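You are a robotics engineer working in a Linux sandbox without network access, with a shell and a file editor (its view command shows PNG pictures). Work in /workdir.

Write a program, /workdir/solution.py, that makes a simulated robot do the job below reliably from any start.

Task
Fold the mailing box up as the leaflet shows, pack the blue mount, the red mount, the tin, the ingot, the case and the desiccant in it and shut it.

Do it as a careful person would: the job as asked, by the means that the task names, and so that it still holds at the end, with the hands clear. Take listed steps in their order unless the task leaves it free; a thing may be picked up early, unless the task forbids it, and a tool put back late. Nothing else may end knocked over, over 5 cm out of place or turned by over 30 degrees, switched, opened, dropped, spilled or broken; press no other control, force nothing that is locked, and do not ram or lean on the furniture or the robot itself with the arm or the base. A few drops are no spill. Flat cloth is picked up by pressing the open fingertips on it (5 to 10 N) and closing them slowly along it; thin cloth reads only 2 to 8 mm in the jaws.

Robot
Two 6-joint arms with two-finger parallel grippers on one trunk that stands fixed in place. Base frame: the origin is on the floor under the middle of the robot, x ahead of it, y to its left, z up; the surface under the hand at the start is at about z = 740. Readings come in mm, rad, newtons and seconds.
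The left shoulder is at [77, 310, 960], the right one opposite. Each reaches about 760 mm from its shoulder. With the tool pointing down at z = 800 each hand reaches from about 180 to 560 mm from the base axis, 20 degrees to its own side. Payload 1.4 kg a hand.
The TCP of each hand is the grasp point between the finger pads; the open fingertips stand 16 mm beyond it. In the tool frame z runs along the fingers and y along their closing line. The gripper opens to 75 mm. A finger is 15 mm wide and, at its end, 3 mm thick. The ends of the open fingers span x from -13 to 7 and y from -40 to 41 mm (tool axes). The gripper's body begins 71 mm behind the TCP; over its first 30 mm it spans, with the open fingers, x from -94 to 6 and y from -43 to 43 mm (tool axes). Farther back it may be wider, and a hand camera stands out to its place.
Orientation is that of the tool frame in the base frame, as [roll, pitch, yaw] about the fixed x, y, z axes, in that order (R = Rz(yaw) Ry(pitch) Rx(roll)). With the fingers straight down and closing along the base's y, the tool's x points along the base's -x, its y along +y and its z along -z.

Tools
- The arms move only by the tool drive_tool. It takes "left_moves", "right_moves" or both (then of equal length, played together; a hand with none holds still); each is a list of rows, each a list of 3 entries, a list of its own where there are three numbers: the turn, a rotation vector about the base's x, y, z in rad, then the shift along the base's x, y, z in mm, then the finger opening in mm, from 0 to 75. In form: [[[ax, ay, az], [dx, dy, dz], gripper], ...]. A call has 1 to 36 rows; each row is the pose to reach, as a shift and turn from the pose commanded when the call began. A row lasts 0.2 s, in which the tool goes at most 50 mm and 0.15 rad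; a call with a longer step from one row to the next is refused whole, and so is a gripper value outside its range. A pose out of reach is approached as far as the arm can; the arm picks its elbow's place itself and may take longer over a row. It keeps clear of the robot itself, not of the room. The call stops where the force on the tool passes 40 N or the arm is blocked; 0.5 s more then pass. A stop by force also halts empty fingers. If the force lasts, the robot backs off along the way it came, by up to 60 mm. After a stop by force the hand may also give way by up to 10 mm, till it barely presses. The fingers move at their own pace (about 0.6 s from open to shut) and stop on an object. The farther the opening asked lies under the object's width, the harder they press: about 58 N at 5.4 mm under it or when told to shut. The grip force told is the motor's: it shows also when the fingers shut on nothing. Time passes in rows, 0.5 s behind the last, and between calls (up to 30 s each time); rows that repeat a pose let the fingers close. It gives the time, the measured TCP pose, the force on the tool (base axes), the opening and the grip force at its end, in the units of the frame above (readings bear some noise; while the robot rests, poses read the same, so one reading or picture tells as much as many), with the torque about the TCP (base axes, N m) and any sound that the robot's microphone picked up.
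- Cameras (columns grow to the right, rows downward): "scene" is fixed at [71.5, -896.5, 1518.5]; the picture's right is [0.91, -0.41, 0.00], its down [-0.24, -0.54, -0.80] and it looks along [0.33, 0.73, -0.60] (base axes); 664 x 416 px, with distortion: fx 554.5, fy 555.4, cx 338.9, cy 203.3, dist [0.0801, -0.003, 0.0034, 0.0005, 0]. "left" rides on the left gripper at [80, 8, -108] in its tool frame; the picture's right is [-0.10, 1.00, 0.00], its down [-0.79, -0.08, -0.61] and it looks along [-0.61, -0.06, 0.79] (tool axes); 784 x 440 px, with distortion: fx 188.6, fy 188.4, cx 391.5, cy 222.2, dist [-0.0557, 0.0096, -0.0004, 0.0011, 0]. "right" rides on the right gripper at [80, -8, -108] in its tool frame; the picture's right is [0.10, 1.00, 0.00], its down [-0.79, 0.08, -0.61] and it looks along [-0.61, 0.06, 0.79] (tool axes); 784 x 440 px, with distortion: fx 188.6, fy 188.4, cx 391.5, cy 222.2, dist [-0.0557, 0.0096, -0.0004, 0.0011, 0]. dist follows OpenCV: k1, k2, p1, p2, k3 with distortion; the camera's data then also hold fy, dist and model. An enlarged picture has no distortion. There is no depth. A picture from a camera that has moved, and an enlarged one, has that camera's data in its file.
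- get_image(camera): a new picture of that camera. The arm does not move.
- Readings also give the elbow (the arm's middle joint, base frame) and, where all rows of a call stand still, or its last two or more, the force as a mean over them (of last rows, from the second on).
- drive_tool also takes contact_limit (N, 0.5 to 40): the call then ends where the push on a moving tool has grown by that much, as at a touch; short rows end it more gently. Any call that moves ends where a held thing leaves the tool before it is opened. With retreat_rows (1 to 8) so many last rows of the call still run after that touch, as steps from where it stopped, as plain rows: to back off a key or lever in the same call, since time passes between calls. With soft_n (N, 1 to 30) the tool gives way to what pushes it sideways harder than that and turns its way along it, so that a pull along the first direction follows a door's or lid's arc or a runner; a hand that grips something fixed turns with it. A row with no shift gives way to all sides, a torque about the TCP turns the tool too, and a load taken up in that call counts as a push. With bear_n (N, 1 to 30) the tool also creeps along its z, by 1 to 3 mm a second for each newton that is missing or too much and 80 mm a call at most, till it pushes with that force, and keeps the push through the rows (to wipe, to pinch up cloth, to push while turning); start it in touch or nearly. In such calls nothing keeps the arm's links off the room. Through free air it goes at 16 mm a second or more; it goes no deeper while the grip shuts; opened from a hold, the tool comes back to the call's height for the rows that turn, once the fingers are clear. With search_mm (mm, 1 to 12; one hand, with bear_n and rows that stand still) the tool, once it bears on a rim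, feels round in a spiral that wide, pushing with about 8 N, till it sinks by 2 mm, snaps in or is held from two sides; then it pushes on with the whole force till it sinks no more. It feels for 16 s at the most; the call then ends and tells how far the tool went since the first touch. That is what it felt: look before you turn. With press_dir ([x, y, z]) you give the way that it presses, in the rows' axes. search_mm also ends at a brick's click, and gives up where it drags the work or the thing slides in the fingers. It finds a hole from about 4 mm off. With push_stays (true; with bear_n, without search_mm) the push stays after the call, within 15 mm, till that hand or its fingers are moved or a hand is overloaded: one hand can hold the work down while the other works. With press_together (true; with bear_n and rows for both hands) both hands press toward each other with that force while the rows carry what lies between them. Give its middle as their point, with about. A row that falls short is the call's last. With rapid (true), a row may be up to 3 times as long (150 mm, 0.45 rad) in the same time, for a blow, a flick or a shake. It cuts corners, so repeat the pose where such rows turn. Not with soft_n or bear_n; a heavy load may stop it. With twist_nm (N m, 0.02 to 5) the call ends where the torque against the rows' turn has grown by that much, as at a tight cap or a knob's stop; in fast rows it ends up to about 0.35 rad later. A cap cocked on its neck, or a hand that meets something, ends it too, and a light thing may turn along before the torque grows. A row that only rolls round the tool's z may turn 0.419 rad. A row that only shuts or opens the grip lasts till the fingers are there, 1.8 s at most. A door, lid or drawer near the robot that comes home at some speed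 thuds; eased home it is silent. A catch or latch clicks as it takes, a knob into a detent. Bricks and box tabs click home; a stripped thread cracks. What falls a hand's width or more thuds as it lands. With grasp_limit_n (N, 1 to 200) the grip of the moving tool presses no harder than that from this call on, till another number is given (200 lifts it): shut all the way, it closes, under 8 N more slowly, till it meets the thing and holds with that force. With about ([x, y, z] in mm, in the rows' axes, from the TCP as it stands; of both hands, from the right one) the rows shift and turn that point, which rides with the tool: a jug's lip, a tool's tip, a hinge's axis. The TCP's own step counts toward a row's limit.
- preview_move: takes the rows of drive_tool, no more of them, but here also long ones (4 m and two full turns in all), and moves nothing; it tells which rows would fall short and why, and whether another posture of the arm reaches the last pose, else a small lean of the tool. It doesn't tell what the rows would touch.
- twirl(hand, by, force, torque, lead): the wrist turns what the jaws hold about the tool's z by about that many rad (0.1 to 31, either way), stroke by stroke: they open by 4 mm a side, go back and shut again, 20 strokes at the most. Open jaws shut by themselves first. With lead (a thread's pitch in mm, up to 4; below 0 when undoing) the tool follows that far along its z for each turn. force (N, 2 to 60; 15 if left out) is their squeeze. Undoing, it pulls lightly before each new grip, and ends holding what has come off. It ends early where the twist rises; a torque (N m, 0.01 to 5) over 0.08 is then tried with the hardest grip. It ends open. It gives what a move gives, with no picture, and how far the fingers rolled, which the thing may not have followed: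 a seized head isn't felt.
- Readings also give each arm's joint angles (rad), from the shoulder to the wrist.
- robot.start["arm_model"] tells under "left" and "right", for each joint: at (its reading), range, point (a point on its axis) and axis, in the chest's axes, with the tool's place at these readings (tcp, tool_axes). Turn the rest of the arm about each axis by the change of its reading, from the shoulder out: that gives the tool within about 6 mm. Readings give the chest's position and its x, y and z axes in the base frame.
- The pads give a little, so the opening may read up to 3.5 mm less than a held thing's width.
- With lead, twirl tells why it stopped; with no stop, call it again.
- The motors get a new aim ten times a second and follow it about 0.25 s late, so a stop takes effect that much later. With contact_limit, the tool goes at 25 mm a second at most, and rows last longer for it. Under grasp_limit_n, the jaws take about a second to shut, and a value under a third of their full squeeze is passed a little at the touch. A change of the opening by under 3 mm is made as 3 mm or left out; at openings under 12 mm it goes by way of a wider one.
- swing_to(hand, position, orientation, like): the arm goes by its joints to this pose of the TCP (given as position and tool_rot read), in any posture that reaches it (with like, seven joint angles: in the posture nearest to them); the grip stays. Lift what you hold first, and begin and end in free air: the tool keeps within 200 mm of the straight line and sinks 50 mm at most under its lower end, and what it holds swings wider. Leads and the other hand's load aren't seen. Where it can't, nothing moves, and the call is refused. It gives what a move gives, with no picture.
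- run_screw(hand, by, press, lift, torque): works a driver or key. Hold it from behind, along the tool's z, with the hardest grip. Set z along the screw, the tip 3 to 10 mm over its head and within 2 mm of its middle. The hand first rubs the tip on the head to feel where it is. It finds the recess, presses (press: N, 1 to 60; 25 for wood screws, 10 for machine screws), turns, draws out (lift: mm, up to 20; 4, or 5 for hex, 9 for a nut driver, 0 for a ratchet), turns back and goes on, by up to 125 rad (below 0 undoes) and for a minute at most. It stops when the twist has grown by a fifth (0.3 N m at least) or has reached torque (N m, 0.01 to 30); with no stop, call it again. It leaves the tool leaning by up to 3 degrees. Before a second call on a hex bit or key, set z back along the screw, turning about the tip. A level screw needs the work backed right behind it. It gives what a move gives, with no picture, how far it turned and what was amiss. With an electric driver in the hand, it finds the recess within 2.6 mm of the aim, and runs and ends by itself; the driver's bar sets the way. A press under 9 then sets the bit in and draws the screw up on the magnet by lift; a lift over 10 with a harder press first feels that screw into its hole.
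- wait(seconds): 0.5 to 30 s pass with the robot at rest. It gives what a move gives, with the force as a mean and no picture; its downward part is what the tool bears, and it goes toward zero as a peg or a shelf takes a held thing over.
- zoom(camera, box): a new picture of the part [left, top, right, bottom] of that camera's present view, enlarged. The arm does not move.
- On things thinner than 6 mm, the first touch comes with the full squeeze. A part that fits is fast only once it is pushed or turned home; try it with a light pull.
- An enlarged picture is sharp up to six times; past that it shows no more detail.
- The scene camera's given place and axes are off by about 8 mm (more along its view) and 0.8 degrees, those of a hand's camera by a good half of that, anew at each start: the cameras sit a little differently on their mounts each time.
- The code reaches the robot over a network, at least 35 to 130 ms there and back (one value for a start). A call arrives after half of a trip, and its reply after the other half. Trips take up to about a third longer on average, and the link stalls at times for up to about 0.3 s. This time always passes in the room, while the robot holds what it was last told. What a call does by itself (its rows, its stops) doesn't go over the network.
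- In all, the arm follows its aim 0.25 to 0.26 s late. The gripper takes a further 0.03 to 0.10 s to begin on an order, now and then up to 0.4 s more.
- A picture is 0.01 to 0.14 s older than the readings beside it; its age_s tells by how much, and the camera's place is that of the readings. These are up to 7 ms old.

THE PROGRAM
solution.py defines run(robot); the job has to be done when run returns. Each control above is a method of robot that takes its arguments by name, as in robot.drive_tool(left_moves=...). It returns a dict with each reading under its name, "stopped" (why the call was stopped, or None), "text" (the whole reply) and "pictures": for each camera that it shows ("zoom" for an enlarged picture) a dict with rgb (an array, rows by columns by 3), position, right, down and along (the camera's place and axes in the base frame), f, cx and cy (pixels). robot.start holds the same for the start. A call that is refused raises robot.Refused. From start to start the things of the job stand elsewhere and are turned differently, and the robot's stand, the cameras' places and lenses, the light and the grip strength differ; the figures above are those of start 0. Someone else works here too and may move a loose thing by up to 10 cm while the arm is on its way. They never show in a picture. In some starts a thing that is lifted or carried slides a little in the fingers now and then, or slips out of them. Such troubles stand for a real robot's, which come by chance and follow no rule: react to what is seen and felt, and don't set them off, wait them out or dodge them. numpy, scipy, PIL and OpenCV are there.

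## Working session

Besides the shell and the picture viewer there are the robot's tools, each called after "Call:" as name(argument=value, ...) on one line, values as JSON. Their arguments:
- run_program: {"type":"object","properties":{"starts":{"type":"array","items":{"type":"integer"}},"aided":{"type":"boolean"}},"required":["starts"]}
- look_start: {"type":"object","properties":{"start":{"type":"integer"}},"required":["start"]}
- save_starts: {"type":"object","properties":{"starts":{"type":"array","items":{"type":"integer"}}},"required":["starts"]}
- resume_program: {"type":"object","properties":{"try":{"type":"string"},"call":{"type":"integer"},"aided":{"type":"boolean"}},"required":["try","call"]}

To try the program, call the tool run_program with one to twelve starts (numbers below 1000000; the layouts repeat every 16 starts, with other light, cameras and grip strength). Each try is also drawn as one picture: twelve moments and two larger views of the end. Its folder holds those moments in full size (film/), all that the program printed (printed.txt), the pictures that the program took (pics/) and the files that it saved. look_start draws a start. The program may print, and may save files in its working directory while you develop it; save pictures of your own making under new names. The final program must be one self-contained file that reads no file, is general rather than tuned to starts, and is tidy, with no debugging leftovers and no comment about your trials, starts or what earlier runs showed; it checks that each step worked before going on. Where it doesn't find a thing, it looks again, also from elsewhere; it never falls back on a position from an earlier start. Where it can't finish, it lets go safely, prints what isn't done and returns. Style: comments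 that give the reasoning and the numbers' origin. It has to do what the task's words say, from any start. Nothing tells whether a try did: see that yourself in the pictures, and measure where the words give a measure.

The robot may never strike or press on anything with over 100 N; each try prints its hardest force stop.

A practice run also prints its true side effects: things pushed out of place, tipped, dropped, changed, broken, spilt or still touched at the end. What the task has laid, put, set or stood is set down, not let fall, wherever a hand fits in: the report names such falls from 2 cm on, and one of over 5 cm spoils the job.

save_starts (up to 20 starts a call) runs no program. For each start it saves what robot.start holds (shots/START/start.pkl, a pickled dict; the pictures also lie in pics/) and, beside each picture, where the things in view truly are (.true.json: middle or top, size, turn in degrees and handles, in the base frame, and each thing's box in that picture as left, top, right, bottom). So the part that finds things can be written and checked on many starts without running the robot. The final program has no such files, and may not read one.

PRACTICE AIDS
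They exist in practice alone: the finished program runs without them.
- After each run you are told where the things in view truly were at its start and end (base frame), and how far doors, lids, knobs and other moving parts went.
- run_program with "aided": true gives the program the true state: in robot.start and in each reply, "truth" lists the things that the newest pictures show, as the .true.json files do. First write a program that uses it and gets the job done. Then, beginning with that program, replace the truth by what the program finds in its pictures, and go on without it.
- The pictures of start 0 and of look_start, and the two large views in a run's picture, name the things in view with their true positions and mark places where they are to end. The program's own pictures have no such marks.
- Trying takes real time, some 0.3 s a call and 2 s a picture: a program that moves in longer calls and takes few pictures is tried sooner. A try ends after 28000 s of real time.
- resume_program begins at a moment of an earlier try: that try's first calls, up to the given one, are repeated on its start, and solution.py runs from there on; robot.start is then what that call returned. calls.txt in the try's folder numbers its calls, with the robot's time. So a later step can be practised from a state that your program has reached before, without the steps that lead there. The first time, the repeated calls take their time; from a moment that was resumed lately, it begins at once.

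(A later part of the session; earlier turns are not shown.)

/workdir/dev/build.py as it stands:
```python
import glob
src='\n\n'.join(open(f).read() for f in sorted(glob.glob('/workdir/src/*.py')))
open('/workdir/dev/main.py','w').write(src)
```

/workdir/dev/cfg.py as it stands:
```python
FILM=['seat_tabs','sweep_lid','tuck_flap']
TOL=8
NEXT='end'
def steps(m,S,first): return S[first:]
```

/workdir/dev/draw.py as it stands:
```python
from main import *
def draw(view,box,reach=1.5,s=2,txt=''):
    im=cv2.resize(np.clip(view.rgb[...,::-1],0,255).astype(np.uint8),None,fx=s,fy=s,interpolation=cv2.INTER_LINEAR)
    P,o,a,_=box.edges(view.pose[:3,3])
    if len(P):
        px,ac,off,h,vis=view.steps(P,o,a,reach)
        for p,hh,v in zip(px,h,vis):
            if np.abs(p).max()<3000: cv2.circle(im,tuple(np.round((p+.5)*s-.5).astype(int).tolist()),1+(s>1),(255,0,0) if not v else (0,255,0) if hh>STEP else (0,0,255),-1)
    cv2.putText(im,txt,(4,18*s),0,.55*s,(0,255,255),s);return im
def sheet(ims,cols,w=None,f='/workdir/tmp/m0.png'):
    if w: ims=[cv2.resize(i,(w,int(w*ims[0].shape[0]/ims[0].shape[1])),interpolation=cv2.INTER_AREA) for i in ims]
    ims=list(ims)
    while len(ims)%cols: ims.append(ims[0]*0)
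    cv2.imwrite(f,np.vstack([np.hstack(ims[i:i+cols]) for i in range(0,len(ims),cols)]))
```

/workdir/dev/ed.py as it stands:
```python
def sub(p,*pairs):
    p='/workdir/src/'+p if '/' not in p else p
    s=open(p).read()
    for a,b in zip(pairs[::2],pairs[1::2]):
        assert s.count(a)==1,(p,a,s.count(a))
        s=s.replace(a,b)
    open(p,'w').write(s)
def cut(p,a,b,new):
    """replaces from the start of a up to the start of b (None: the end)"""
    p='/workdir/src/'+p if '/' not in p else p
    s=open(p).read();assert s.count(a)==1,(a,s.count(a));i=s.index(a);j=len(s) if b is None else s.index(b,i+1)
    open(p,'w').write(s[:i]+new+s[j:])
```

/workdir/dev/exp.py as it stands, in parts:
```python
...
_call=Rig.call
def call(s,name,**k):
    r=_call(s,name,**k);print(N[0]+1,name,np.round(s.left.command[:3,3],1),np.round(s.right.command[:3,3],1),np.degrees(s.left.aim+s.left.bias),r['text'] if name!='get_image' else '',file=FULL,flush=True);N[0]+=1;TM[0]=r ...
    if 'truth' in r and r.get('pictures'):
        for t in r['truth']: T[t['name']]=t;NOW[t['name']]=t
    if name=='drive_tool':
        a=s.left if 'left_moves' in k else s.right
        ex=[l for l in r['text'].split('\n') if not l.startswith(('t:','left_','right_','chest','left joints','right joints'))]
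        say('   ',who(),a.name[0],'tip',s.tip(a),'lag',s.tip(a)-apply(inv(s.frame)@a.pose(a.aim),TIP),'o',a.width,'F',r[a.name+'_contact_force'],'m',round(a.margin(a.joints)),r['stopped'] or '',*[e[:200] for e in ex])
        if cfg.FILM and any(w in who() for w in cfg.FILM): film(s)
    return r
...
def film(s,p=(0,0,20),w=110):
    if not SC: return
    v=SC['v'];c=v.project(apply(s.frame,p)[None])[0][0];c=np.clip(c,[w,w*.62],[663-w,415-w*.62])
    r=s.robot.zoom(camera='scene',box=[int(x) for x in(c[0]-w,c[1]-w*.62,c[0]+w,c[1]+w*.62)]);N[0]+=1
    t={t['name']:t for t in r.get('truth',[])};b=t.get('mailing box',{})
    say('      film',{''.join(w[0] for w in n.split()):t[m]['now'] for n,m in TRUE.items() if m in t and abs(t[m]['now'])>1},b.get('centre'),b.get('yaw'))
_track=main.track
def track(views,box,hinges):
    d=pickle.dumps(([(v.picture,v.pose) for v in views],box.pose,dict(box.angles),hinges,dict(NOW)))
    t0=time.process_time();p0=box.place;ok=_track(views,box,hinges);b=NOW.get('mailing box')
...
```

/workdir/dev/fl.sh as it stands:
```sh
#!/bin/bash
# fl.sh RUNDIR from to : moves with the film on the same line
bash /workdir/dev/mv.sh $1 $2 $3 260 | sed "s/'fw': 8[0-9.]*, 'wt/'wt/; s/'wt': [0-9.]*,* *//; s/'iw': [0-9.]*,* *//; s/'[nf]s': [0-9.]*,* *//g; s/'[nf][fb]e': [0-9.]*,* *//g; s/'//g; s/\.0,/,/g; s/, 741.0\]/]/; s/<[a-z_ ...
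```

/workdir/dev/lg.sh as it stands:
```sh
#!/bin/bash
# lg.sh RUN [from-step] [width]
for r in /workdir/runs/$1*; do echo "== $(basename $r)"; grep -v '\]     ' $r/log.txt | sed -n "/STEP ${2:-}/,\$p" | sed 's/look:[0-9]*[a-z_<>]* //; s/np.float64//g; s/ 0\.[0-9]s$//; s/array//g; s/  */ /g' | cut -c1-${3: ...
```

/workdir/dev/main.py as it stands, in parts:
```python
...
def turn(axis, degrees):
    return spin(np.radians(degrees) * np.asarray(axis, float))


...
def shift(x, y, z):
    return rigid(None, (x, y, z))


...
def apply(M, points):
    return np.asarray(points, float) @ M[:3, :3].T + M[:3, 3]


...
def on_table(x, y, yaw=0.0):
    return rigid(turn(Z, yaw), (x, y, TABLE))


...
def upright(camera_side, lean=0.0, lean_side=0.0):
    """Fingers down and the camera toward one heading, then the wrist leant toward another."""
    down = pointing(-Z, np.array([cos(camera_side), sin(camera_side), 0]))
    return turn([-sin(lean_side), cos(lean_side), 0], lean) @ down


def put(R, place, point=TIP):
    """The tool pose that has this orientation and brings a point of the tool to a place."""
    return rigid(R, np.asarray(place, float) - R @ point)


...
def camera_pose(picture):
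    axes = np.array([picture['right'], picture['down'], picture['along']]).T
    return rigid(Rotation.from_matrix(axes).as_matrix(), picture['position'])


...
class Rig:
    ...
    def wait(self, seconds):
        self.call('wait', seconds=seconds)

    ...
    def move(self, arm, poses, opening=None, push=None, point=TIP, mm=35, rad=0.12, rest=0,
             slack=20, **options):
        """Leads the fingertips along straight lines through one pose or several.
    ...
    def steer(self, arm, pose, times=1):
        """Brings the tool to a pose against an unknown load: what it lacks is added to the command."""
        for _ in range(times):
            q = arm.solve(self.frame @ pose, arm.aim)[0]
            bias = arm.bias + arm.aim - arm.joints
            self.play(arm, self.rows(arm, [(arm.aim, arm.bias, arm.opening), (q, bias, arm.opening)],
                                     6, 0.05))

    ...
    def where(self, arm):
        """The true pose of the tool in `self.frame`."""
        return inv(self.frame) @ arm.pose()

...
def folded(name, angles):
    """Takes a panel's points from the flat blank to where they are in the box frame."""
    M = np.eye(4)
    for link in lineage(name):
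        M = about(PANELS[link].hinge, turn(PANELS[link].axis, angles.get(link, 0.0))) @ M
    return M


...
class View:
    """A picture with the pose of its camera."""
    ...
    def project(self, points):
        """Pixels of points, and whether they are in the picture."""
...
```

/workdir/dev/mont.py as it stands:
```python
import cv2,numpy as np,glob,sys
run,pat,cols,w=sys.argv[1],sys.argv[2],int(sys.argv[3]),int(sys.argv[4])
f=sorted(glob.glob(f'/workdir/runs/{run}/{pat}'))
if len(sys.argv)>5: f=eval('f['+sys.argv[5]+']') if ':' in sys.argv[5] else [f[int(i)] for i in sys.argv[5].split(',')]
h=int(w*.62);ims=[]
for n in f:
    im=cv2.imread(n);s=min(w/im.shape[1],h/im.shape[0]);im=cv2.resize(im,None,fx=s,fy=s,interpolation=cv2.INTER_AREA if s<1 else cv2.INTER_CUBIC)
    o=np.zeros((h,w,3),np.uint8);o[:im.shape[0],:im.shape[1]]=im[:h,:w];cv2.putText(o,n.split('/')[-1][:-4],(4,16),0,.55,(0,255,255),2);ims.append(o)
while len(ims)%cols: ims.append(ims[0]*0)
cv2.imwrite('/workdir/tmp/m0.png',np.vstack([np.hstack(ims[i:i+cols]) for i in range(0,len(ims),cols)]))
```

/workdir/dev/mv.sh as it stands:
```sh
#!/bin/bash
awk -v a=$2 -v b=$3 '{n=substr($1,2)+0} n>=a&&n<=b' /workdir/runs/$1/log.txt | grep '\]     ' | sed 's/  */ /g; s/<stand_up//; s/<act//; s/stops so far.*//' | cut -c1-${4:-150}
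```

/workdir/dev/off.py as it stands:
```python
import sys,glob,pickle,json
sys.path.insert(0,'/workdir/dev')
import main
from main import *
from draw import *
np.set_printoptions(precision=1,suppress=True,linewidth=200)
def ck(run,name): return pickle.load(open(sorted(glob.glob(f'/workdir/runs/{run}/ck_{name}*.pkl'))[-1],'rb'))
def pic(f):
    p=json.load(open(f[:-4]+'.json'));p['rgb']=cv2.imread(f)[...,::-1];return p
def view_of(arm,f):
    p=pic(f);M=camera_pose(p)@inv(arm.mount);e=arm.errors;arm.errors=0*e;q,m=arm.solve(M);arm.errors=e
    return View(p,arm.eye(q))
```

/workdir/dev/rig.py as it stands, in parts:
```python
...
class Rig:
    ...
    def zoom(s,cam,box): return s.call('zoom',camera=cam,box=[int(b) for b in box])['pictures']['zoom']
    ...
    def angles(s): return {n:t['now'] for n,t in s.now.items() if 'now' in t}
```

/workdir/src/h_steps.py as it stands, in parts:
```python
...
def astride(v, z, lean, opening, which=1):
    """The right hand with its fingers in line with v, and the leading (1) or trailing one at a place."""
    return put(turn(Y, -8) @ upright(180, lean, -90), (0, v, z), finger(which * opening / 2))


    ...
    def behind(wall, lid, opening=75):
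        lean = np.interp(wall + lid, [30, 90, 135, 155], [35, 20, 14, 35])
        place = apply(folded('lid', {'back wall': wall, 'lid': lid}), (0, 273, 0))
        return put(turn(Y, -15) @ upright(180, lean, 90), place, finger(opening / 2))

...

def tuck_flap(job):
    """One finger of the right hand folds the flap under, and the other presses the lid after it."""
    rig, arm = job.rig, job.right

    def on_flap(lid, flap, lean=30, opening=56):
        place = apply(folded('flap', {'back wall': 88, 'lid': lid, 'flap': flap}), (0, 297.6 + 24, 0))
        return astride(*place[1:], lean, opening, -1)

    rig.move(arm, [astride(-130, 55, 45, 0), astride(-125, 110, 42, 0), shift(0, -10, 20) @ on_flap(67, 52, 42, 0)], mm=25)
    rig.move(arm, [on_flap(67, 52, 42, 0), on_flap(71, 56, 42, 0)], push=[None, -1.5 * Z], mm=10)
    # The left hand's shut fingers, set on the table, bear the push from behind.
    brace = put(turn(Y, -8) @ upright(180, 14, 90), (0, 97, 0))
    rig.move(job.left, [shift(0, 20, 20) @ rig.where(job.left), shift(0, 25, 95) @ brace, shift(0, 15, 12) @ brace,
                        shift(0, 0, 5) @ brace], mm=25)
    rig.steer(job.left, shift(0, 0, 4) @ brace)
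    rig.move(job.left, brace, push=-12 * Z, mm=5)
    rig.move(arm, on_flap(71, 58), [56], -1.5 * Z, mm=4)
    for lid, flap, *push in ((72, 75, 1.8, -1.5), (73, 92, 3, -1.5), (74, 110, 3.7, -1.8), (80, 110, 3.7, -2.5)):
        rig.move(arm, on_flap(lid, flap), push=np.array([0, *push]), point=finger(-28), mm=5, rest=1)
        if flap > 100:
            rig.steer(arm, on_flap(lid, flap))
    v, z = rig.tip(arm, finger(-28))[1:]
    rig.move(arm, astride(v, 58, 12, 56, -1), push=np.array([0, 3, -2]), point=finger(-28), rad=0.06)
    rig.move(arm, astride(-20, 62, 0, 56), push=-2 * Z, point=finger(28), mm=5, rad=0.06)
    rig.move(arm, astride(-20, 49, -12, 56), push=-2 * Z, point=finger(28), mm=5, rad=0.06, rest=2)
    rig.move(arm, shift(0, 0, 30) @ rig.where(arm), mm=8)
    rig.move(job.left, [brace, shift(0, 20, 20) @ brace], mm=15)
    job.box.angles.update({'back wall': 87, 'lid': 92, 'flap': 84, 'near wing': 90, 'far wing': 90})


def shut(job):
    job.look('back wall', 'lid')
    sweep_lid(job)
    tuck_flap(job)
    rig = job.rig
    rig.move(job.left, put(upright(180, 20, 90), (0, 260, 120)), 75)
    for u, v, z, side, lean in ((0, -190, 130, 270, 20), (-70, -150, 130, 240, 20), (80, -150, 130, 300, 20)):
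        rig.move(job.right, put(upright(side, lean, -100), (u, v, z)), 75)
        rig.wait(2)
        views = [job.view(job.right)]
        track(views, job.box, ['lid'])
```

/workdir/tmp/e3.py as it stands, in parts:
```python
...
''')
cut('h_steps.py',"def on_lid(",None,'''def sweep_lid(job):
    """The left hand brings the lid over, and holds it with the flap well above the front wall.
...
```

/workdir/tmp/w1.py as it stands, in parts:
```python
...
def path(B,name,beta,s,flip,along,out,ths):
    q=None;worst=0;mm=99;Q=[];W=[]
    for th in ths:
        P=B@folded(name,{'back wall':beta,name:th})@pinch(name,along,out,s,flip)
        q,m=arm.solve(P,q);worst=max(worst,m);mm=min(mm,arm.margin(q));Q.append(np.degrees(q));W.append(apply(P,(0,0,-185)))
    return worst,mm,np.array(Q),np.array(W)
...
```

```bash
cd /workdir && bash dev/fl.sh 081_start0 853 915 | cut -c1-230; grep RAISE runs/081_start0/log.txt | cut -c1-260
```

```text
[855] sweep_lid:1753 r tip [ 3.3 -117.8 166.1] lag [ 3.3 -1.3 1.2] o 0.0 F [1.6, -2.1, 2.1] {l: -1.3, f: 53, } [401, 45] 1.0
[857] sweep_lid:1753 r tip [ 2.3 -117.1 34.9] lag [ 2.3 -0.6 4.9] o 0.0 F [-1.2, -1.4, 2.8] {f: 53, } [401, 45] 1.0
[859] sweep_lid:1754 r tip [ 0.3 -91.9 28.7] lag [ 0.3 -0.4 3.7] o 0.0 F [-2.6, -1.8, 1.1] {f: 53, } [401, 45] 1.0
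[861] sweep_lid:1755 l tip [-17.9 272.8 162.7] lag [-1.2 -1.6 -2.2] o 75.0 F [-5.1, -5.4, -2.3] {l: -1.3, f: 53, } [401, 45] 1.0
[863] sweep_lid:1755 l tip [-15.9 274. 148.6] lag [ 0.8 -0.4 1.1] o 75.0 F [-1.1, -1.2, 1.3] {l: -1.3, f: 53, nw: 90, } [401, 45] 1.0
[865] sweep_lid:1757 l tip [ -3.9 50.6 198.3] lag [-0.6 6.2 -1.5] o 75.0 F [-4.9, 3.7, -2.9] {l: 6.6, f: 52.9, nw: 90, } [401, 45] 1.0
[867] sweep_lid:1758 l tip [ -3.2 -42.8 153.9] lag [-0.3 6.8 0.1] o 75.0 F [7.7, -3.1, 3.2] {l: 46.1, f: 52.9, nw: 90, } [401, 45] 1.0
[869] sweep_lid:1759 l tip [ -3.7 -38.2 110.9] lag [-3.7 -1.3 1.8] o 0.0 F [0, -1.5, 1.8] {l: 65.2, f: 52.7, nw: 90, } [401, 45] 1.0
[871] tuck_flap:1771 r tip [ -2.4 -93.5 127.5] lag [-2.4 -1.6 -1.1] o 0.0 F [-4.9, -3.6, -1.5] {l: 65.3, f: 52.7, nw: 90, } [401, 45] 1.0
[873] tuck_flap:1772 r tip [ -0.2 -87.1 96.5] lag [-0.2 -2.3 1.3] o 0.0 F [0.6, -0.1, 2.5] {l: 67.2, f: 55.5, nw: 90, } [401, 45] 1.0
[875] tuck_flap:1775 l tip [-1.8 97.6 5.1] lag [-1.8 0.6 0.1] o 0.0 F [-3.4, 1.4, 2.2] {bw: 90.4, f: 55.8, } [401, 45] 1.0
[877] tuck_flap:1777 l tip [-0.1 97.7 4.9] lag [-0.1 0.7 0.9] o 0.0 F [-2.1, 1.6, 0.6] {bw: 90.4, f: 55.8, } [401, 45] 1.0
[879] tuck_flap:1778 l tip [ 0.7 100.3 0.6] lag [0.7 3.3 0.6] o 0.0 F [-3.5, 0.4, 13.0] {bw: 90.4, f: 55.8, } [401, 45] 1.0
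[881] tuck_flap:1779 r tip [ -0.6 -77.5 102.4] lag [ 1.3 -17.5 -5.9] o 56.0 F [-2.3, -6.3, 1.8] {bw: 84.5, l: 63.8, f: 97.8, } [401, 46] 1.0
[883] tuck_flap:1781 r tip [ -0.4 -68.2 101.1] lag [ 1.6 -12.2 1. ] o 56.0 F [0.5, -5.3, 2.5] {bw: 84.5, l: 63.1, f: 120.6, } [401, 46] 1.0
[885] tuck_flap:1781 r tip [ -1.9 -43.1 96.6] lag [0.1 7.2 3. ] o 56.2 F [-1.4, -1.3, 0.0] {bw: 84.4, l: 38.7, f: 64, } [401, 46] 1.0
[887] tuck_flap:1781 r tip [ -1. -32.3 94.2] lag [ 1. 11.2 4.7] o 56.2 F [-1.3, -1.6, 0.3] {bw: 84.3, l: 35.4, f: 63.4, } [401, 46] 1.0
[889] tuck_flap:1783 r tip [ -3.1 -37.3 90.5] lag [-1.1 6.2 1.1] o 56.2 F [0, 0.6, 0.8] {bw: 84.3, l: 35.4, f: 63.4, } [401, 46] 1.0
[891] tuck_flap:1781 r tip [ -1.8 -32.8 78.3] lag [ 0.1 12.6 5.3] o 56.2 F [-1.2, -0.6, 1.2] {bw: 84.3, l: 35.4, } [401, 46] 1.0
[893] tuck_flap:1783 r tip [ -5.2 -42. 71.7] lag [-3.2 3.4 -1.3] o 56.2 F [-7.7, -3.6, 0.6] {bw: 84.3, } [401, 46] 1.0
[895] tuck_flap:1785 r tip [ 1.4 -25.2 66.5] lag [ 2.2 13.5 2.8] o 56.2 F [-7.3, -6, 0.1] {bw: 84.2, l: 34.7, } [401, 46] 1.0
[897] tuck_flap:1786 r tip [ -2.3 -52.3 56.8] lag [-2.3 -4.3 -5.2] o 56.2 F [-8.4, -8.7, 0.2] {bw: 84.2, } [401, 46] 1.0
[899] tuck_flap:1787 r tip [ 0.1 -53.1 53.2] lag [ 0.9 -5.7 -1.6] o 56.2 F [-3, -4.5, 0.9] {bw: 81.6, } [403, 44] 2.0
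[901] tuck_flap:1788 r tip [ -1.9 -55.8 79.1] lag [-2. -2.7 -4.1] o 56.2 F [11.8, 11.5, -0.4] {bw: 80.6, } [403, 44] 2.0
[903] tuck_flap:1789 l tip [ -1.6 115.4 17.2] lag [-1.6 -1.6 -2.8] o 0.0 F [4.9, -1.5, -1.9] {bw: 64.4, l: 37.4, } [403, 44] 2.0
[905] shut:1798 l tip [ -0.3 261.1 120.9] lag [-0.3 1.1 0.9] o 75.0 F [-9.3, -3.7, -2.2]
[906] shut:1800 r tip [ -0.5 -189.1 127.8] lag [-0.5 0.9 -2.2] o 75.0 F [-1.3, -0.2, -0.6]
[909] shut:1800 r tip [ -67.8 -153.3 129.3] lag [ 2.2 -3.3 -0.7] o 75.0 F [-5.3, -1.7, -1.4]
[912] shut:1800 r tip [ 77.4 -150.2 130.3] lag [-2.6 -0.2 0.3] o 75.0 F [-6.5, -2.3, -1.3]
[208 318s] RAISE row 7 (left hand): the force on the tool passed its limit at 40 N (the readings are from after the stop); the commanded pose is now the measured one call:20 play:284 move:322 fork:1378
```

```bash
cd /workdir && python3 dev/mont.py 081_start0 'pics/*zoom.png' 5 380 -25: ; ls runs/081_start0/pics/*zoom.png | tail -25 | xargs -n1 basename | tr '\n' ' '
```

```text
919_zoom.png 921_zoom.png 923_zoom.png 925_zoom.png 927_zoom.png 929_zoom.png 931_zoom.png 933_zoom.png 935_zoom.png 937_zoom.png 939_zoom.png 941_zoom.png 944_zoom.png 946_zoom.png 948_zoom.png 950_zoom.png 952_zoom.png 954_zoom.png 956_zoom.png 958_zoom.png 960_zoom.png 962_zoom.png 964_zoom.png 966_zoom.png 968_zoom.png 
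```

View /workdir/tmp/m0.png

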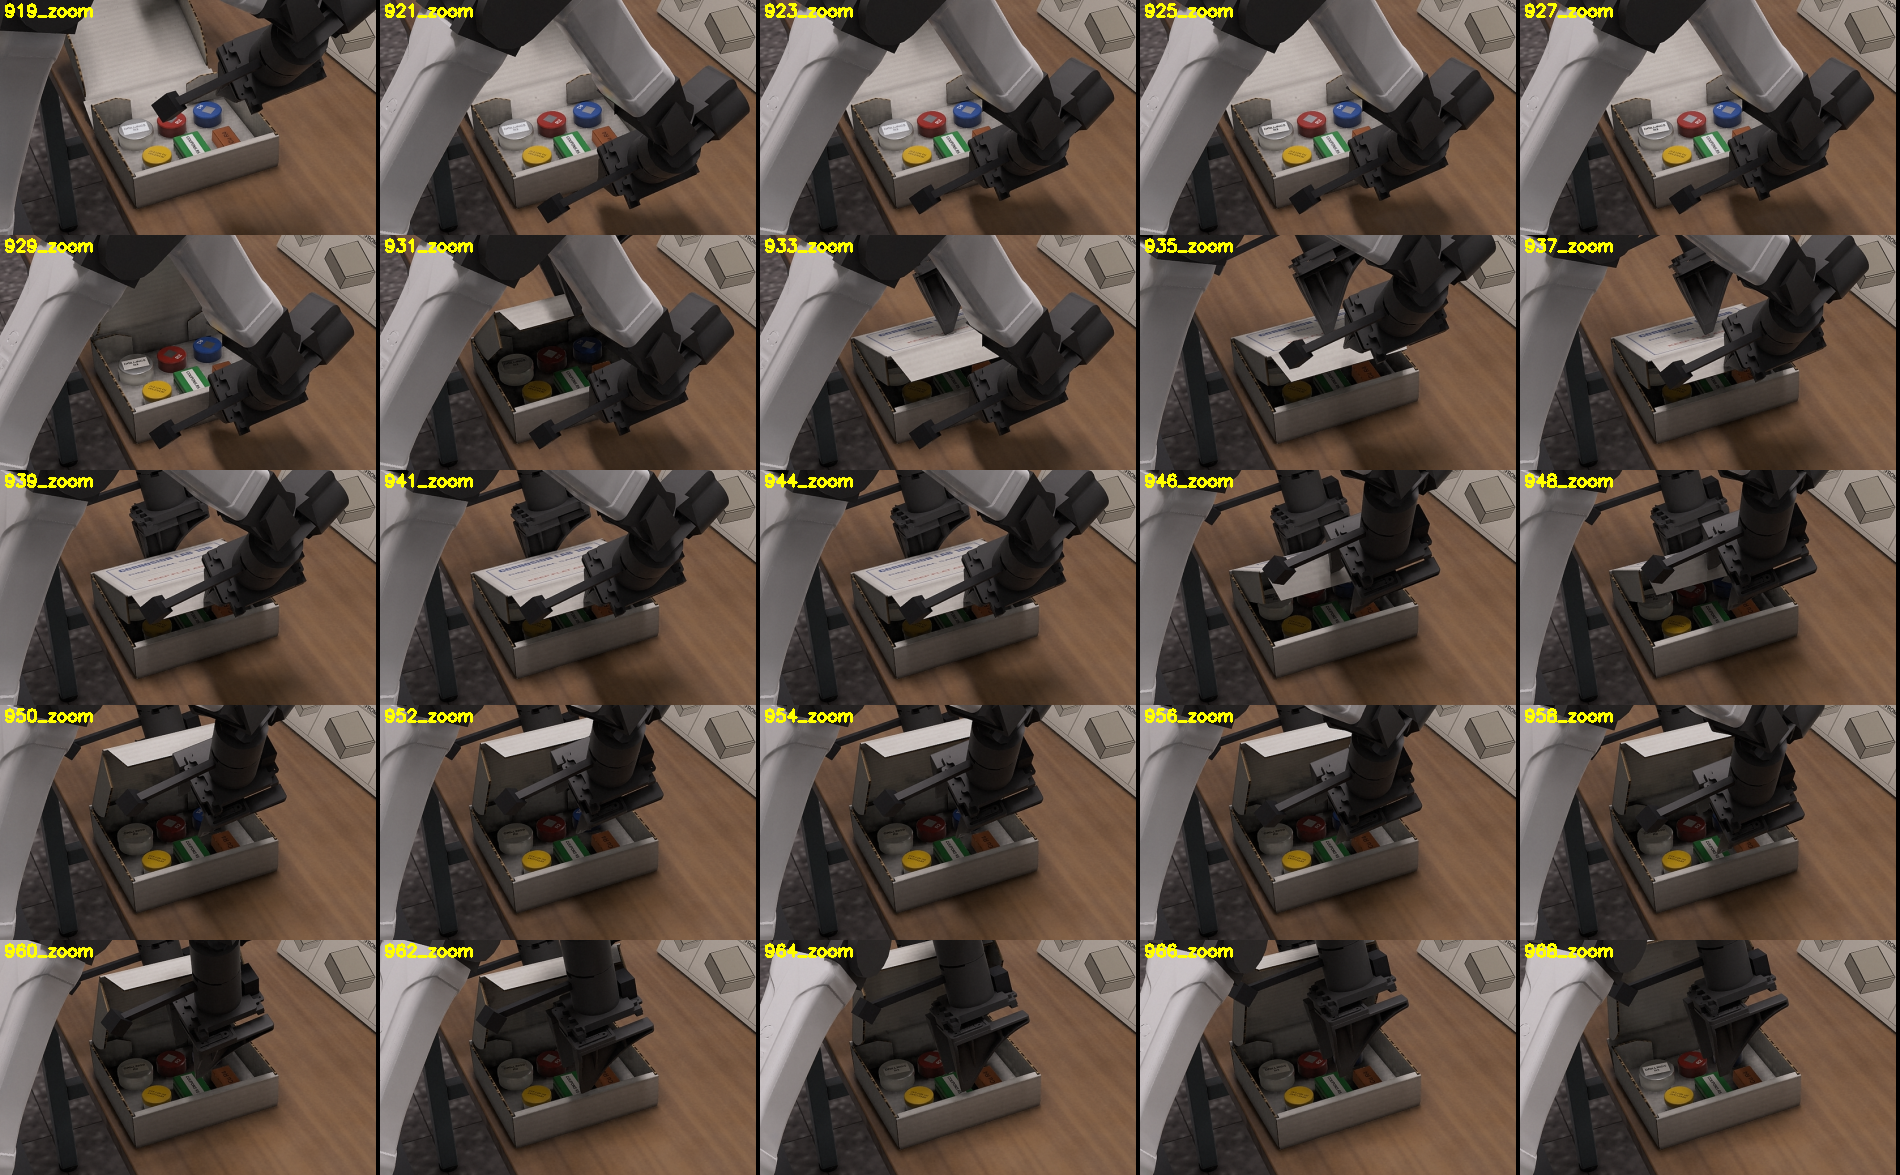

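```bash
cd /workdir && cat > tmp/e1.py <<'EOF'
import sys;sys.path.insert(0,'/workdir/dev')
from ed import *
cut('h_steps.py','def tuck_flap(job):','def shut(job):','''def tuck_flap(job):
    """The right fingertips fold the flap under, and draw the lid down with it by their friction."""
    rig, arm = job.rig, job.right

    def on_flap(lid, flap):
        place = apply(folded('flap', {'back wall': 88, 'lid': lid, 'flap': flap}), (0, 297.6 + 20, 0))
        return astride(*place[1:] - (1.5, 0), 45, 0)

    rig.move(arm, [astride(-130, 55, 45, 0), astride(-125, 110, 45, 0), shift(0, -10, 20) @ on_flap(67, 52)], mm=25)
    rig.move(arm, [on_flap(67, 52), on_flap(71, 56)], push=[None, -1.5 * Z], mm=10)
    # The left hand's shut fingers, set on the table, bear the push from behind.
    brace = put(turn(Y, -8) @ upright(180, 14, 90), (0, 95, 0))
    rig.move(job.left, [shift(0, 20, 20) @ rig.where(job.left), shift(0, 25, 95) @ brace, shift(0, 15, 12) @ brace,
                        shift(0, 0, 5) @ brace], mm=25)
    rig.steer(job.left, shift(0, 0, 4) @ brace)
    rig.move(job.left, brace, push=-12 * Z, mm=5)
    for lid, flap, *push in ((71, 75, 1.3, -1.8), (72, 95, 3, -2), (73, 112, 4.2, -1.8), (80, 110, 4, -2), (86, 101, 3.4, -2)):
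        rig.move(arm, on_flap(lid, flap), push=np.array([0, *push]), mm=4, rest=1)
        if flap > 100:
            rig.steer(arm, on_flap(lid, flap))
    rig.wait(5)
    rig.move(arm, astride(-92, 59, 45, 0), mm=5)
    rig.wait(2)
    rig.move(arm, [astride(-92, 90, 30, 0), astride(-55, 85, 15, 0)], mm=15)
    rig.move(arm, [astride(-55, 50, 15, 0)] * 2, push=[-2 * Z, -4 * Z], mm=5, rest=2)
    rig.wait(6)
    rig.move(arm, shift(0, 0, 30) @ rig.where(arm), mm=8)
    rig.move(job.left, [brace, shift(0, 20, 20) @ brace], mm=15)
    job.box.angles.update({'back wall': 87, 'lid': 92, 'flap': 84, 'near wing': 90, 'far wing': 90})


''')
EOF
python3 tmp/e1.py && python3 dev/build.py; ls runs/081_start0/ck_shut*; grep -n "1409\.\|1408\." runs/081_start0/calls.txt
```

```text
runs/081_start0/ck_shut_841_1409.0.pkl
841:841 1409.0 s wait
842:842 1409.0 s get_image
```

Call:
resume_program(try="081_start0", call=842, aided=true)

```text
start 0: the program ran to its end; ended at 1515 s after 78 calls; force stops 1, the hardest at 40 N; side effects: none; picture: runs/082_start0/film.png
truly, at the start (base frame, mm): mailing box middle [472.0, 135.0, 741.0], turned -4.0 degrees; blue mount middle [483.0, -168.0, 749.0], turned -172.0 degrees; mailing box inside top [472.0, 136.0, 743.0], turned -4.0 degrees; red mount middle [461.0, -232.0, 749.0], turned -87.0 degrees; tin middle [357.0, -108.0, 750.0], turned 60.0 degrees; ingot middle [621.0, -52.0, 748.0], turned 140.0 degrees; case middle [346.0, -244.0, 749.0], turned -65.0 degrees; desiccant middle [504.0, -103.0, 751.0], turned 147.0 degrees; mailing box left lid wing middle [376.0, 361.0, 741.0], turned to 0.0 degrees (shut 90.0, open 0.0); mailing box lid flap middle [493.0, 451.0, 741.0], turned to 0.0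 degrees (shut 90.0, open 0.0); mailing box lid middle [486.0, 351.0, 741.0], turned to 0.0 degrees (shut 90.0, open 0.0); mailing box left back ear middle [359.0, 253.0, 741.0], turned to 0.0 degrees (shut 90.0, open 0.0); mailing box inner wall middle [461.0, -30.0, 741.0], turned to 0.0 degrees (shut 90.0, open 0.0); mailing box left front ear middle [345.0, 30.0, 741.0], turned to -0.0 degrees (shut 90.0, open 0.0); mailing box wall top middle [463.0, -3.0, 741.0], turned to -0.0 degrees (shut 90.0, open 0.0); mailing box back wall middle [479.0, 245.0, 741.0], turned to -0.0 degrees (shut 90.0, open 0.0)
truly, at the end (base frame, mm): mailing box middle [401.0, 36.0, 741.0], turned 2.0 degrees; blue mount middle [454.0, 82.0, 752.0], turned -139.0 degrees; mailing box inside top [401.0, 38.0, 743.0], turned 2.0 degrees; red mount middle [401.0, 81.0, 752.0], turned 36.0 degrees; tin middle [349.0, 78.0, 753.0], turned -5.0 degrees; ingot middle [456.0, 12.0, 751.0], turned 92.0 degrees; case middle [407.0, 13.0, 752.0], turned -88.0 degrees; desiccant middle [356.0, 10.0, 754.0], turned 134.0 degrees; mailing box wall top middle [404.0, -47.0, 790.0], turned to 80.7 degrees (shut 90.0, open 0.0); mailing box lid middle [398.0, 153.0, 860.0], turned to 40.6 degrees (shut 90.0, open 0.0); mailing box front wall middle [404.0, -50.0, 766.0], turned to 89.5 degrees (shut 90.0, open 0.0); mailing box inner wall middle [404.0, -43.0, 767.0], turned to 98.3 degrees (shut 90.0, open 0.0); mailing box lid flap middle [398.0, 137.0, 953.0], turned to 53.5 degrees (shut 90.0, open 0.0); mailing box right lid wing middle [491.0, 138.0, 863.0], turned to 88.3 degrees (shut 90.0, open 0.0); mailing box right side middle [498.0, 39.0, 766.0], turned to 88.7 degrees (shut 90.0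, open 0.0); mailing box left lid wing middle [306.0, 132.0, 863.0], turned to 89.9 degrees (shut 90.0, open 0.0)
truly, parts that move: mailing box left lid wing turns from 90 (shut) to 0 (open) degrees: 0 at the start, 0 to 154.3 on the way, 89.9 at the end; mailing box lid flap turns from 90 (shut) to 0 (open) degrees: 0 at the start, -8.8 to 93.5 on the way, 53.5 at the end; mailing box lid turns from 90 (shut) to 0 (open) degrees: 0 at the start, -2.2 to 67 on the way, 40.6 at the end; mailing box left back ear turns from 90 (shut) to 0 (open) degrees: 0 at the start, -20.3 to 143.8 on the way, 87.4 at the end; mailing box inner wall turns from 90 (shut) to 0 (open) degrees: 0 at the start, 0 to 110.1 on the way, 98.3 at the end; mailing box left front ear turns from 90 (shut) to 0 (open) degrees: -0 at the start, -19.9 to 145.7 on the way, 89.6 at the end; mailing box wall top turns from 90 (shut) to 0 (open) degrees: -0 at the start, -0.1 to 98.1 on the way, 80.7 at the end; mailing box back wall turns from 90 (shut) to 0 (open) degrees: -0 at the start, -1.9 to 90.5 on the way, 58.4 at the end
```

```bash
cd /workdir; bash dev/lg.sh 082; bash dev/fl.sh 082_start0 869 925 | cut -c1-200
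```

```text
== 082_start0
[841 1409s] STEP shut cpu 1
[854 1429s] LOOK True [402.3 43.3 1. ] moved [ 2. -3.6 0.1] err [ 1.3 -1.7 -0. ] ev [641.5 721. ] {'back wall': (25, 28.9), 'lid': (3, -1.3), 'near back ear': (81, 84.4), 'far back ear': (92
[913 1504s] LOOK shut:1804 False [402.3 43.3 1. ] moved [0. 0. 0.] err [ 1.3 7.3 -1. ] ev [153.4 240. ] {'lid': (92, 40.6), 'flap': (84, 53.5)} 1.1s
[916 1509s] LOOK shut:1804 False [402.3 43.3 1. ] moved [0. 0. 0.] err [ 1.3 7.3 -1. ] ev [101.7 153. ] {'lid': (92, 40.6), 'flap': (84, 53.5)}
[919 1515s] LOOK shut:1804 False [402.3 43.3 1. ] moved [0. 0. 0.] err [ 1.3 7.3 -1. ] ev [107.2 191. ] {'lid': (92, 40.6), 'flap': (84, 53.5)}
[919 1515s] STEP end cpu 8
[919 1515s] DONE

[869] sweep_lid:1759 l tip [ -3.7 -37.8 111.1] lag [-3.7 -1. 1.9] o 0.0 F [-2, 0.1, 1.8] {l: 64.9, f: 52.6, nw: 90, } [401, 44] 1.0
[871] tuck_flap:1771 r tip [ -1.9 -91. 129.4] lag [-1.9 -1.3 -1. ] o 0.0 F [-0.5, -1, -2.8] {l: 64.9, f: 52.6, nw: 90, } [401, 44] 1.0
[873] tuck_flap:1772 r tip [ 0.2 -86.1 98.6] lag [ 0.2 -3.1 1.1] o 0.0 F [0.2, -0.3, 3.5] {l: 67, f: 56.2, nw: 90, } [401, 44] 1.0
[875] tuck_flap:1775 l tip [-1.2 95.4 5.7] lag [-1.2 0.4 0.7] o 0.0 F [-5.3, 2.7, -0.6] {bw: 90.5, l: 67, f: 56.3, } [401, 44] 1.0
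[877] tuck_flap:1777 l tip [-1.3 95.2 4.1] lag [-1.3 0.2 0.1] o 0.0 F [-1.7, 0.6, 0.3] {bw: 90.5, f: 56.3, } [401, 44] 1.0
[879] tuck_flap:1778 l tip [-1.3 98.2 0.7] lag [-1.2 3.2 0.7] o 0.0 F [-0.8, 1.1, 13.2] {bw: 90.4, f: 56.3, } [401, 44] 1.0
[881] tuck_flap:1780 r tip [ -1.1 -81.4 91.4] lag [-1.1 -2.8 -1. ] o 0.0 F [-1.7, -1.9, 2.2] {bw: 87.4, f: 61.6, } [401, 44] 1.0
[883] tuck_flap:1780 r tip [ -1. -75.3 85.6] lag [-1. -2. -0.5] o 0.0 F [2.6, -2, 1.5] {bw: 85.1, f: 74.8, } [401, 44] 1.0
[885] tuck_flap:1780 r tip [ -1.5 -68.3 84. ] lag [-1.5 -0.2 1.7] o 0.0 F [-2.8, -4.6, 2.1] {bw: 85.1, f: 88.7, } [401, 45] 1.0
[887] tuck_flap:1782 r tip [ 0.2 -68.1 82.8] lag [ 0.2 -0. 0.5] o 0.0 F [4.3, -2.5, 0.4] {bw: 85.1, f: 90.4, } [401, 45] 1.0
[889] tuck_flap:1780 r tip [ -0.7 -66.4 65.6] lag [-0.7 5.3 2.4] o 0.0 F [0.5, -0.5, 0.8] {bw: 85.1, } [401, 45] 1.0
[891] tuck_flap:1782 r tip [ -2.2 -67.7 63.5] lag [-2.2 3.9 0.4] o 0.0 F [0.9, -1.3, 3.2] {bw: 85, } [401, 44] 1.0
[893] tuck_flap:1780 r tip [ -2.7 -68.1 49.4] lag [-2.7 7.3 3.2] o 0.0 F [-0.9, 0, 2.4] {bw: 85, } [401, 44] 1.0
[895] tuck_flap:1782 r tip [ -2.3 -68.6 49.8] lag [-2.3 6.8 3.6] o 0.0 F [-1.6, 2.5, -0.1] {bw: 84.5, } [401, 44] 1.0
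[898] tuck_flap:1784 r tip [ -2. -90.1 57.6] lag [-2. 1.9 -1.5] o 0.0 F [1.4, 0.8, -2.0] {bw: 74.7, } [401, 37] 2.0
[901] tuck_flap:1786 r tip [ -0.2 -56.3 86.1] lag [-0.2 -1.3 1.1] o 0.0 F [-6.8, -5.2, -0.6] {bw: 74.7, } [401, 37] 2.0
[903] tuck_flap:1787 r tip [ -4.6 -64.2 41.8] lag [-4.6 -9.2 -8.2] o 0.0 F [-2.6, 0.2, 1.4] {bw: 74.7, } [401, 36] 2.0
[906] tuck_flap:1789 r tip [ -5.8 -64.5 68.4] lag [-1.2 -0.3 -3.4] o 0.0 F [1.5, 1.3, -1.1] {bw: 74.6, } [401, 36] 2.0
[908] tuck_flap:1790 l tip [ 0. 115.2 18.2] lag [ 0. 0.2 -1.8] o 0.0 F [3.1, -1.9, -1.7] {bw: 58.4, l: 41.7, } [401, 36] 2.0
[910] shut:1799 l tip [ 0.5 260.4 120.6] lag [0.5 0.4 0.6] o 75.0 F [4.5, 0, 0.8]
[911] shut:1801 r tip [ 0.5 -187.8 129.6] lag [ 0.5 2.2 -0.4] o 74.8 F [9, 4.5, 0.4]
[914] shut:1801 r tip [ -69.7 -150.8 129. ] lag [ 0.3 -0.8 -1. ] o 74.8 F [8.7, 2, -0.1]
[917] shut:1801 r tip [ 79.6 -150.3 132.4] lag [-0.4 -0.3 2.4] o 74.8 F [-11, -3.4, -1.0]
```

```bash
cd /workdir && ls runs/082_start0/pics/*zoom.png | xargs -n1 basename | tr '\n' ' '; python3 - <<'EOF'
import cv2,glob,numpy as np
fs=sorted(glob.glob('/workdir/runs/082_start0/pics/*zoom.png'))
ims=[cv2.imread(fs[i]) for i in (6,7,9,12,13,14,15,16,17)]
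print(ims[0].shape)
h,w=ims[0].shape[:2]
ims=[cv2.resize(i[int(h*.15):int(h*.9),int(w*.1):int(w*.8)],(630,420),interpolation=cv2.INTER_CUBIC) for i in ims]
cv2.imwrite('/workdir/tmp/m0.png',np.vstack([np.hstack(ims[i:i+3]) for i in (0,3,6)]))
EOF
```

```text
920_zoom.png 922_zoom.png 924_zoom.png 926_zoom.png 928_zoom.png 930_zoom.png 932_zoom.png 934_zoom.png 936_zoom.png 938_zoom.png 940_zoom.png 942_zoom.png 945_zoom.png 947_zoom.png 949_zoom.png 951_zoom.png 953_zoom.png 955_zoom.png 957_zoom.png 959_zoom.png 961_zoom.png 964_zoom.png 967_zoom.png 969_zoom.png 972_zoom.png 974_zoom.png (415, 664, 3)
```

View /workdir/tmp/m0.png

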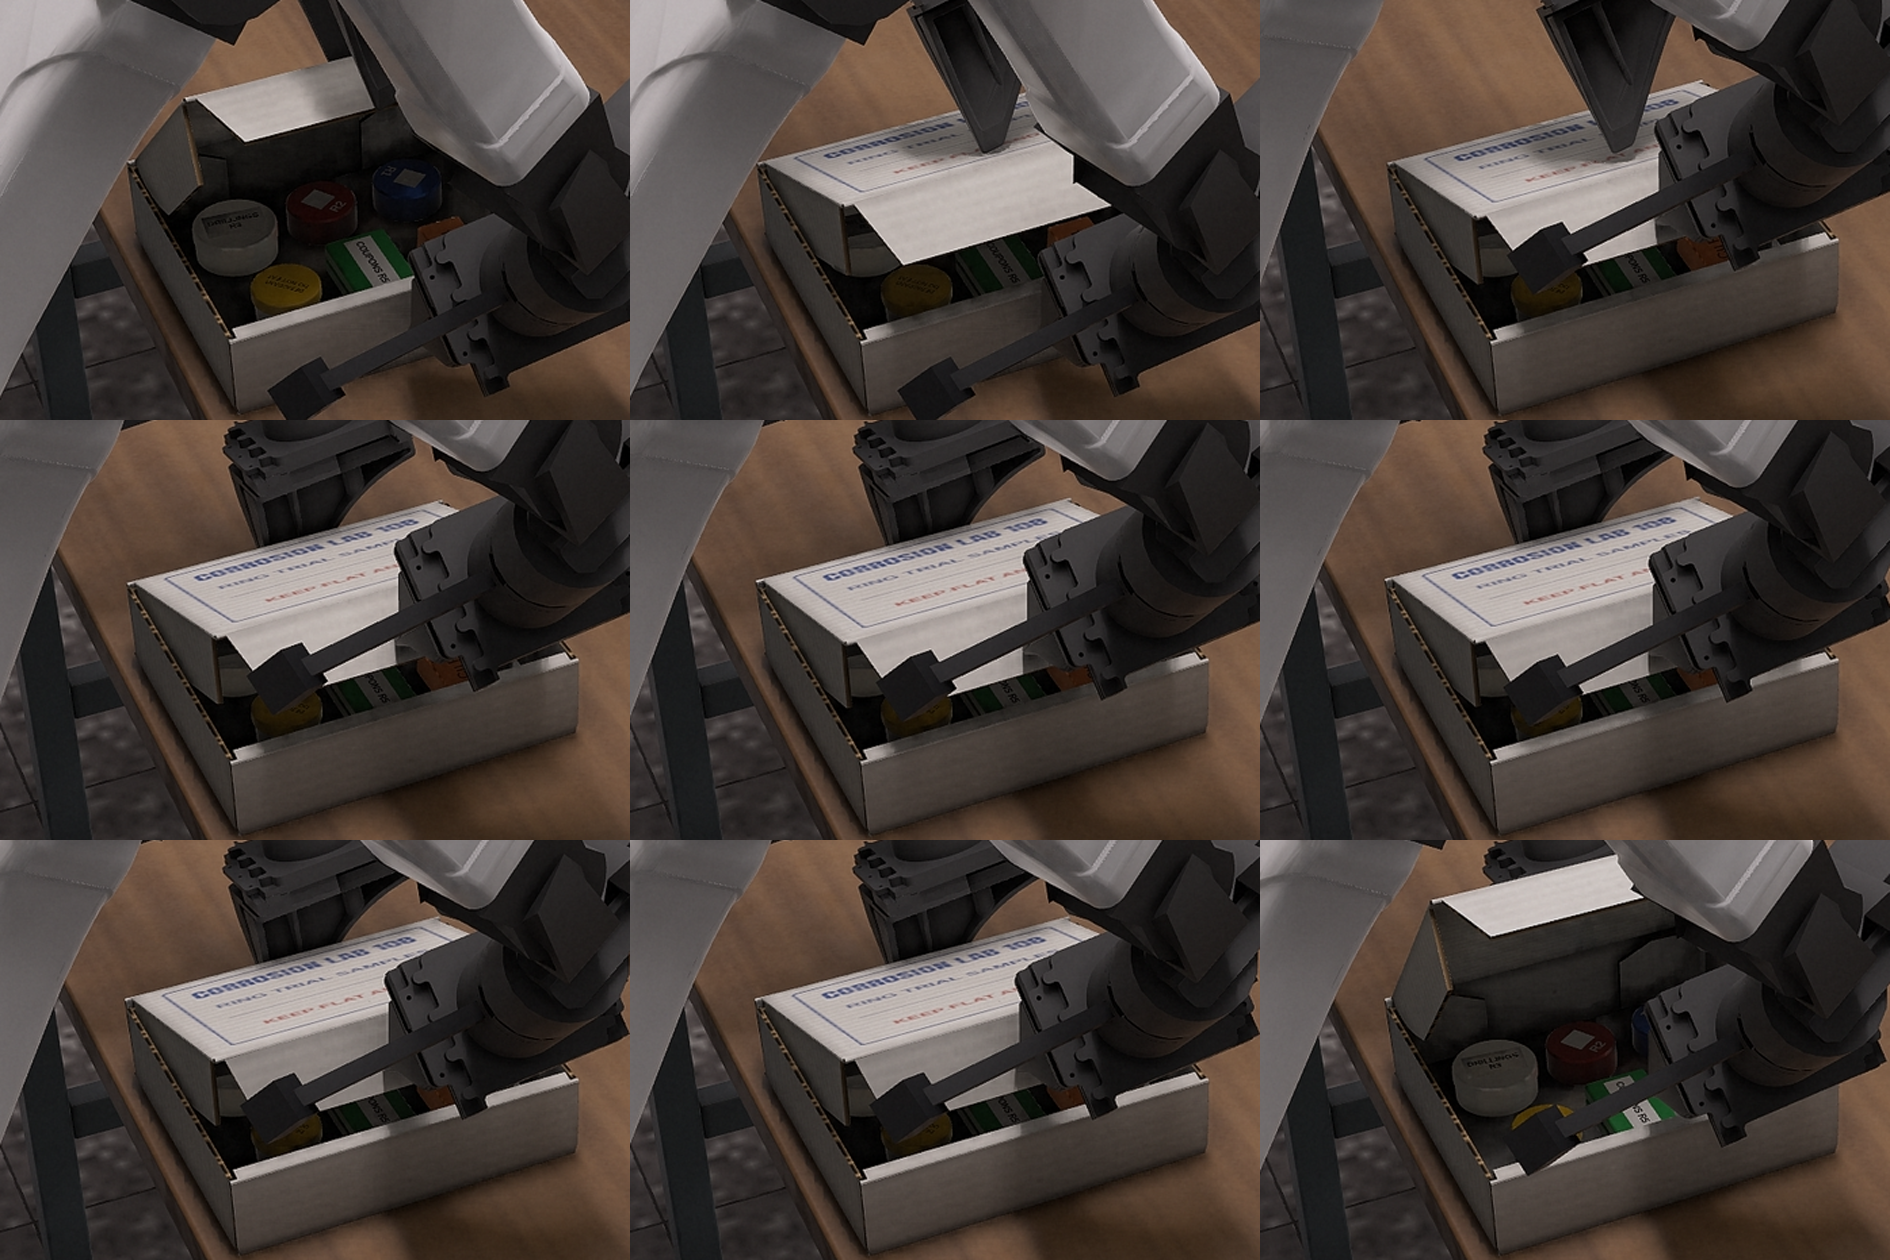

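```bash
cd /workdir && cat > tmp/w4.py <<'EOF'
import sys;sys.path.insert(0,'/workdir/dev')
from off import *
p=pic('/workdir/runs/082_start0/pics/938_zoom.png');v=View(p,camera_pose(p));B=on_table(401,44,1)
for bw,l in((90.4,67),(85,67),(85,72),(85,64)):
    M=B@folded('lid',{'back wall':bw,'lid':l})
    px=v.project(apply(M,[(-92.5,134.3,0),(-92.5,297.6,0)]))[0]
    print(bw,l,((px-[66.4,62.25])*[630/464.8,420/311.25]).ravel())
EOF
python3 tmp/w4.py; grep -n "film" runs/082_start0/log.txt | sed -n 9,19p | cut -c1-250; grep -n "lid\b" runs/059*/log.txt | tail -30 | cut -c1-220
```

```text
90.4 67 [143.  112.  225.2 167.6]
85 67 [140.5 108.  215.5 133. ]
85 72 [140.6 108.  221.7 160.7]
85 64 [140.5 108.  211.4 116.1]
25:[872 1454s]       film {'fw': 88.4, 'wt': 80.7, 'iw': 98.3, 'l': 64.9, 'f': 52.6, 'nw': 90.0, 'nfe': 89.6} [401.0, 44.0, 741.0] 1.0
27:[874 1455s]       film {'fw': 89.5, 'wt': 80.7, 'iw': 98.3, 'l': 67.0, 'f': 56.2, 'nw': 90.0, 'nfe': 89.6, 'ffe': 89.6} [401.0, 44.0, 741.0] 1.0
29:[876 1458s]       film {'fw': 89.5, 'wt': 80.7, 'iw': 98.3, 'bw': 90.5, 'l': 67.0, 'f': 56.3, 'nbe': 90.0, 'fbe': 90.0} [401.0, 44.0, 741.0] 1.0
31:[878 1459s]       film {'fw': 89.5, 'wt': 80.7, 'iw': 98.3, 'bw': 90.5, 'f': 56.3, 'nfe': 89.6, 'nbe': 90.0, 'fbe': 90.0} [401.0, 44.0, 741.0] 1.0
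33:[880 1461s]       film {'fw': 89.5, 'wt': 80.7, 'iw': 98.3, 'bw': 90.4, 'f': 56.3, 'nfe': 89.6, 'nbe': 89.9, 'fbe': 89.9} [401.0, 44.0, 741.0] 1.0
35:[882 1462s]       film {'fw': 89.5, 'wt': 80.7, 'iw': 98.3, 'bw': 87.4, 'f': 61.6, 'nfe': 89.6, 'nbe': 89.4, 'fbe': 89.4} [401.0, 44.0, 741.0] 1.0
37:[884 1464s]       film {'fw': 89.5, 'wt': 80.7, 'iw': 98.3, 'bw': 85.1, 'f': 74.8, 'nfe': 89.6, 'nbe': 89.3, 'fbe': 89.2} [401.0, 44.0, 741.0] 1.0
39:[886 1465s]       film {'fw': 89.5, 'wt': 80.7, 'iw': 98.3, 'bw': 85.1, 'f': 88.7, 'nfe': 89.6, 'nbe': 89.3, 'fbe': 89.2} [401.0, 45.0, 741.0] 1.0
41:[888 1466s]       film {'fw': 89.5, 'wt': 80.7, 'iw': 98.3, 'bw': 85.1, 'f': 90.4, 'nfe': 89.6, 'nbe': 89.3, 'fbe': 89.2} [401.0, 45.0, 741.0] 1.0
43:[890 1468s]       film {'fw': 89.5, 'wt': 80.7, 'iw': 98.3, 'bw': 85.1, 'nfe': 89.6, 'nbe': 89.3, 'ffe': 89.6, 'fbe': 89.2} [401.0, 45.0, 741.0] 1.0
45:[892 1469s]       film {'fw': 89.5, 'wt': 80.7, 'iw': 98.3, 'bw': 85.0, 'nfe': 89.6, 'nbe': 89.3, 'ffe': 89.6, 'fbe': 89.2} [401.0, 44.0, 741.0] 1.0
12:[477]     (-67, 57, 24) {'lid': 78.3, 'flap': 97.7} [403, 46, 741] -1.0
16:[480]     (-67, 57, 18) {'lid': 81.0, 'flap': 94.6} [403, 46, 741] -1.0
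20:[483]     (-70, 57, 13) {'lid': 83.0, 'flap': 91.2} [403, 46, 741] -1.0
34:[496]     3 {'lid': 94.2, 'flap': 85.4} [403, 46, 741] -1.0
```

```bash
cd /workdir && cat > tmp/e1.py <<'EOF'
import sys;sys.path.insert(0,'/workdir/dev')
from ed import *
sub('/workdir/dev/exp.py',"""    t={t['name']:t for t in r.get('truth',[])};b=t.get('mailing box',{})
""","""    t={t['name']:t for t in r.get('truth',[])}
    for c in getattr(cfg,'CAMS',[]):
        t.update({t['name']:t for t in s.robot.get_image(camera=c).get('truth',[])});N[0]+=1
    b=t.get('mailing box',{})
""","""    r=_call(s,name,**k);print(N[0]+1,""","""    try: r=_call(s,name,**k)
    except Failed: N[0]+=1;raise
    print(N[0]+1,""")
sub('h_steps.py',"""    for lid, flap, *push in ((71, 75, 1.3, -1.8), (72, 95, 3, -2), (73, 112, 4.2, -1.8), (80, 110, 4, -2), (86, 101, 3.4, -2)):
        rig.move(arm, on_flap(lid, flap), push=np.array([0, *push]), mm=4, rest=1)
        if flap > 100:
            rig.steer(arm, on_flap(lid, flap))
""","""    for v, z, *push in ((-76, 94, 1.3, -1.8), (-69, 89, 3, -2), (-63, 84, 4, -2), (-60, 79, 4.5, -2), (-60, 74, 4.5, -2),
                        (-60, 69, 4.5, -2), (-61, 63, 4.5, -2), (-63, 57, 4.5, -2), (-65, 51, 4, -2)):
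        rig.move(arm, astride(v, z, 45, 0), push=np.array([0, *push]), mm=4, rest=1)
""","297.6 + 20, 0","297.6 + 16, 0")
EOF
python3 tmp/e1.py && python3 dev/build.py; echo "CAMS=['right']" >> dev/cfg.py; sed -i "s/FILM=.*/FILM=['tuck_flap']/" dev/cfg.py
```

```text
(no output)
```

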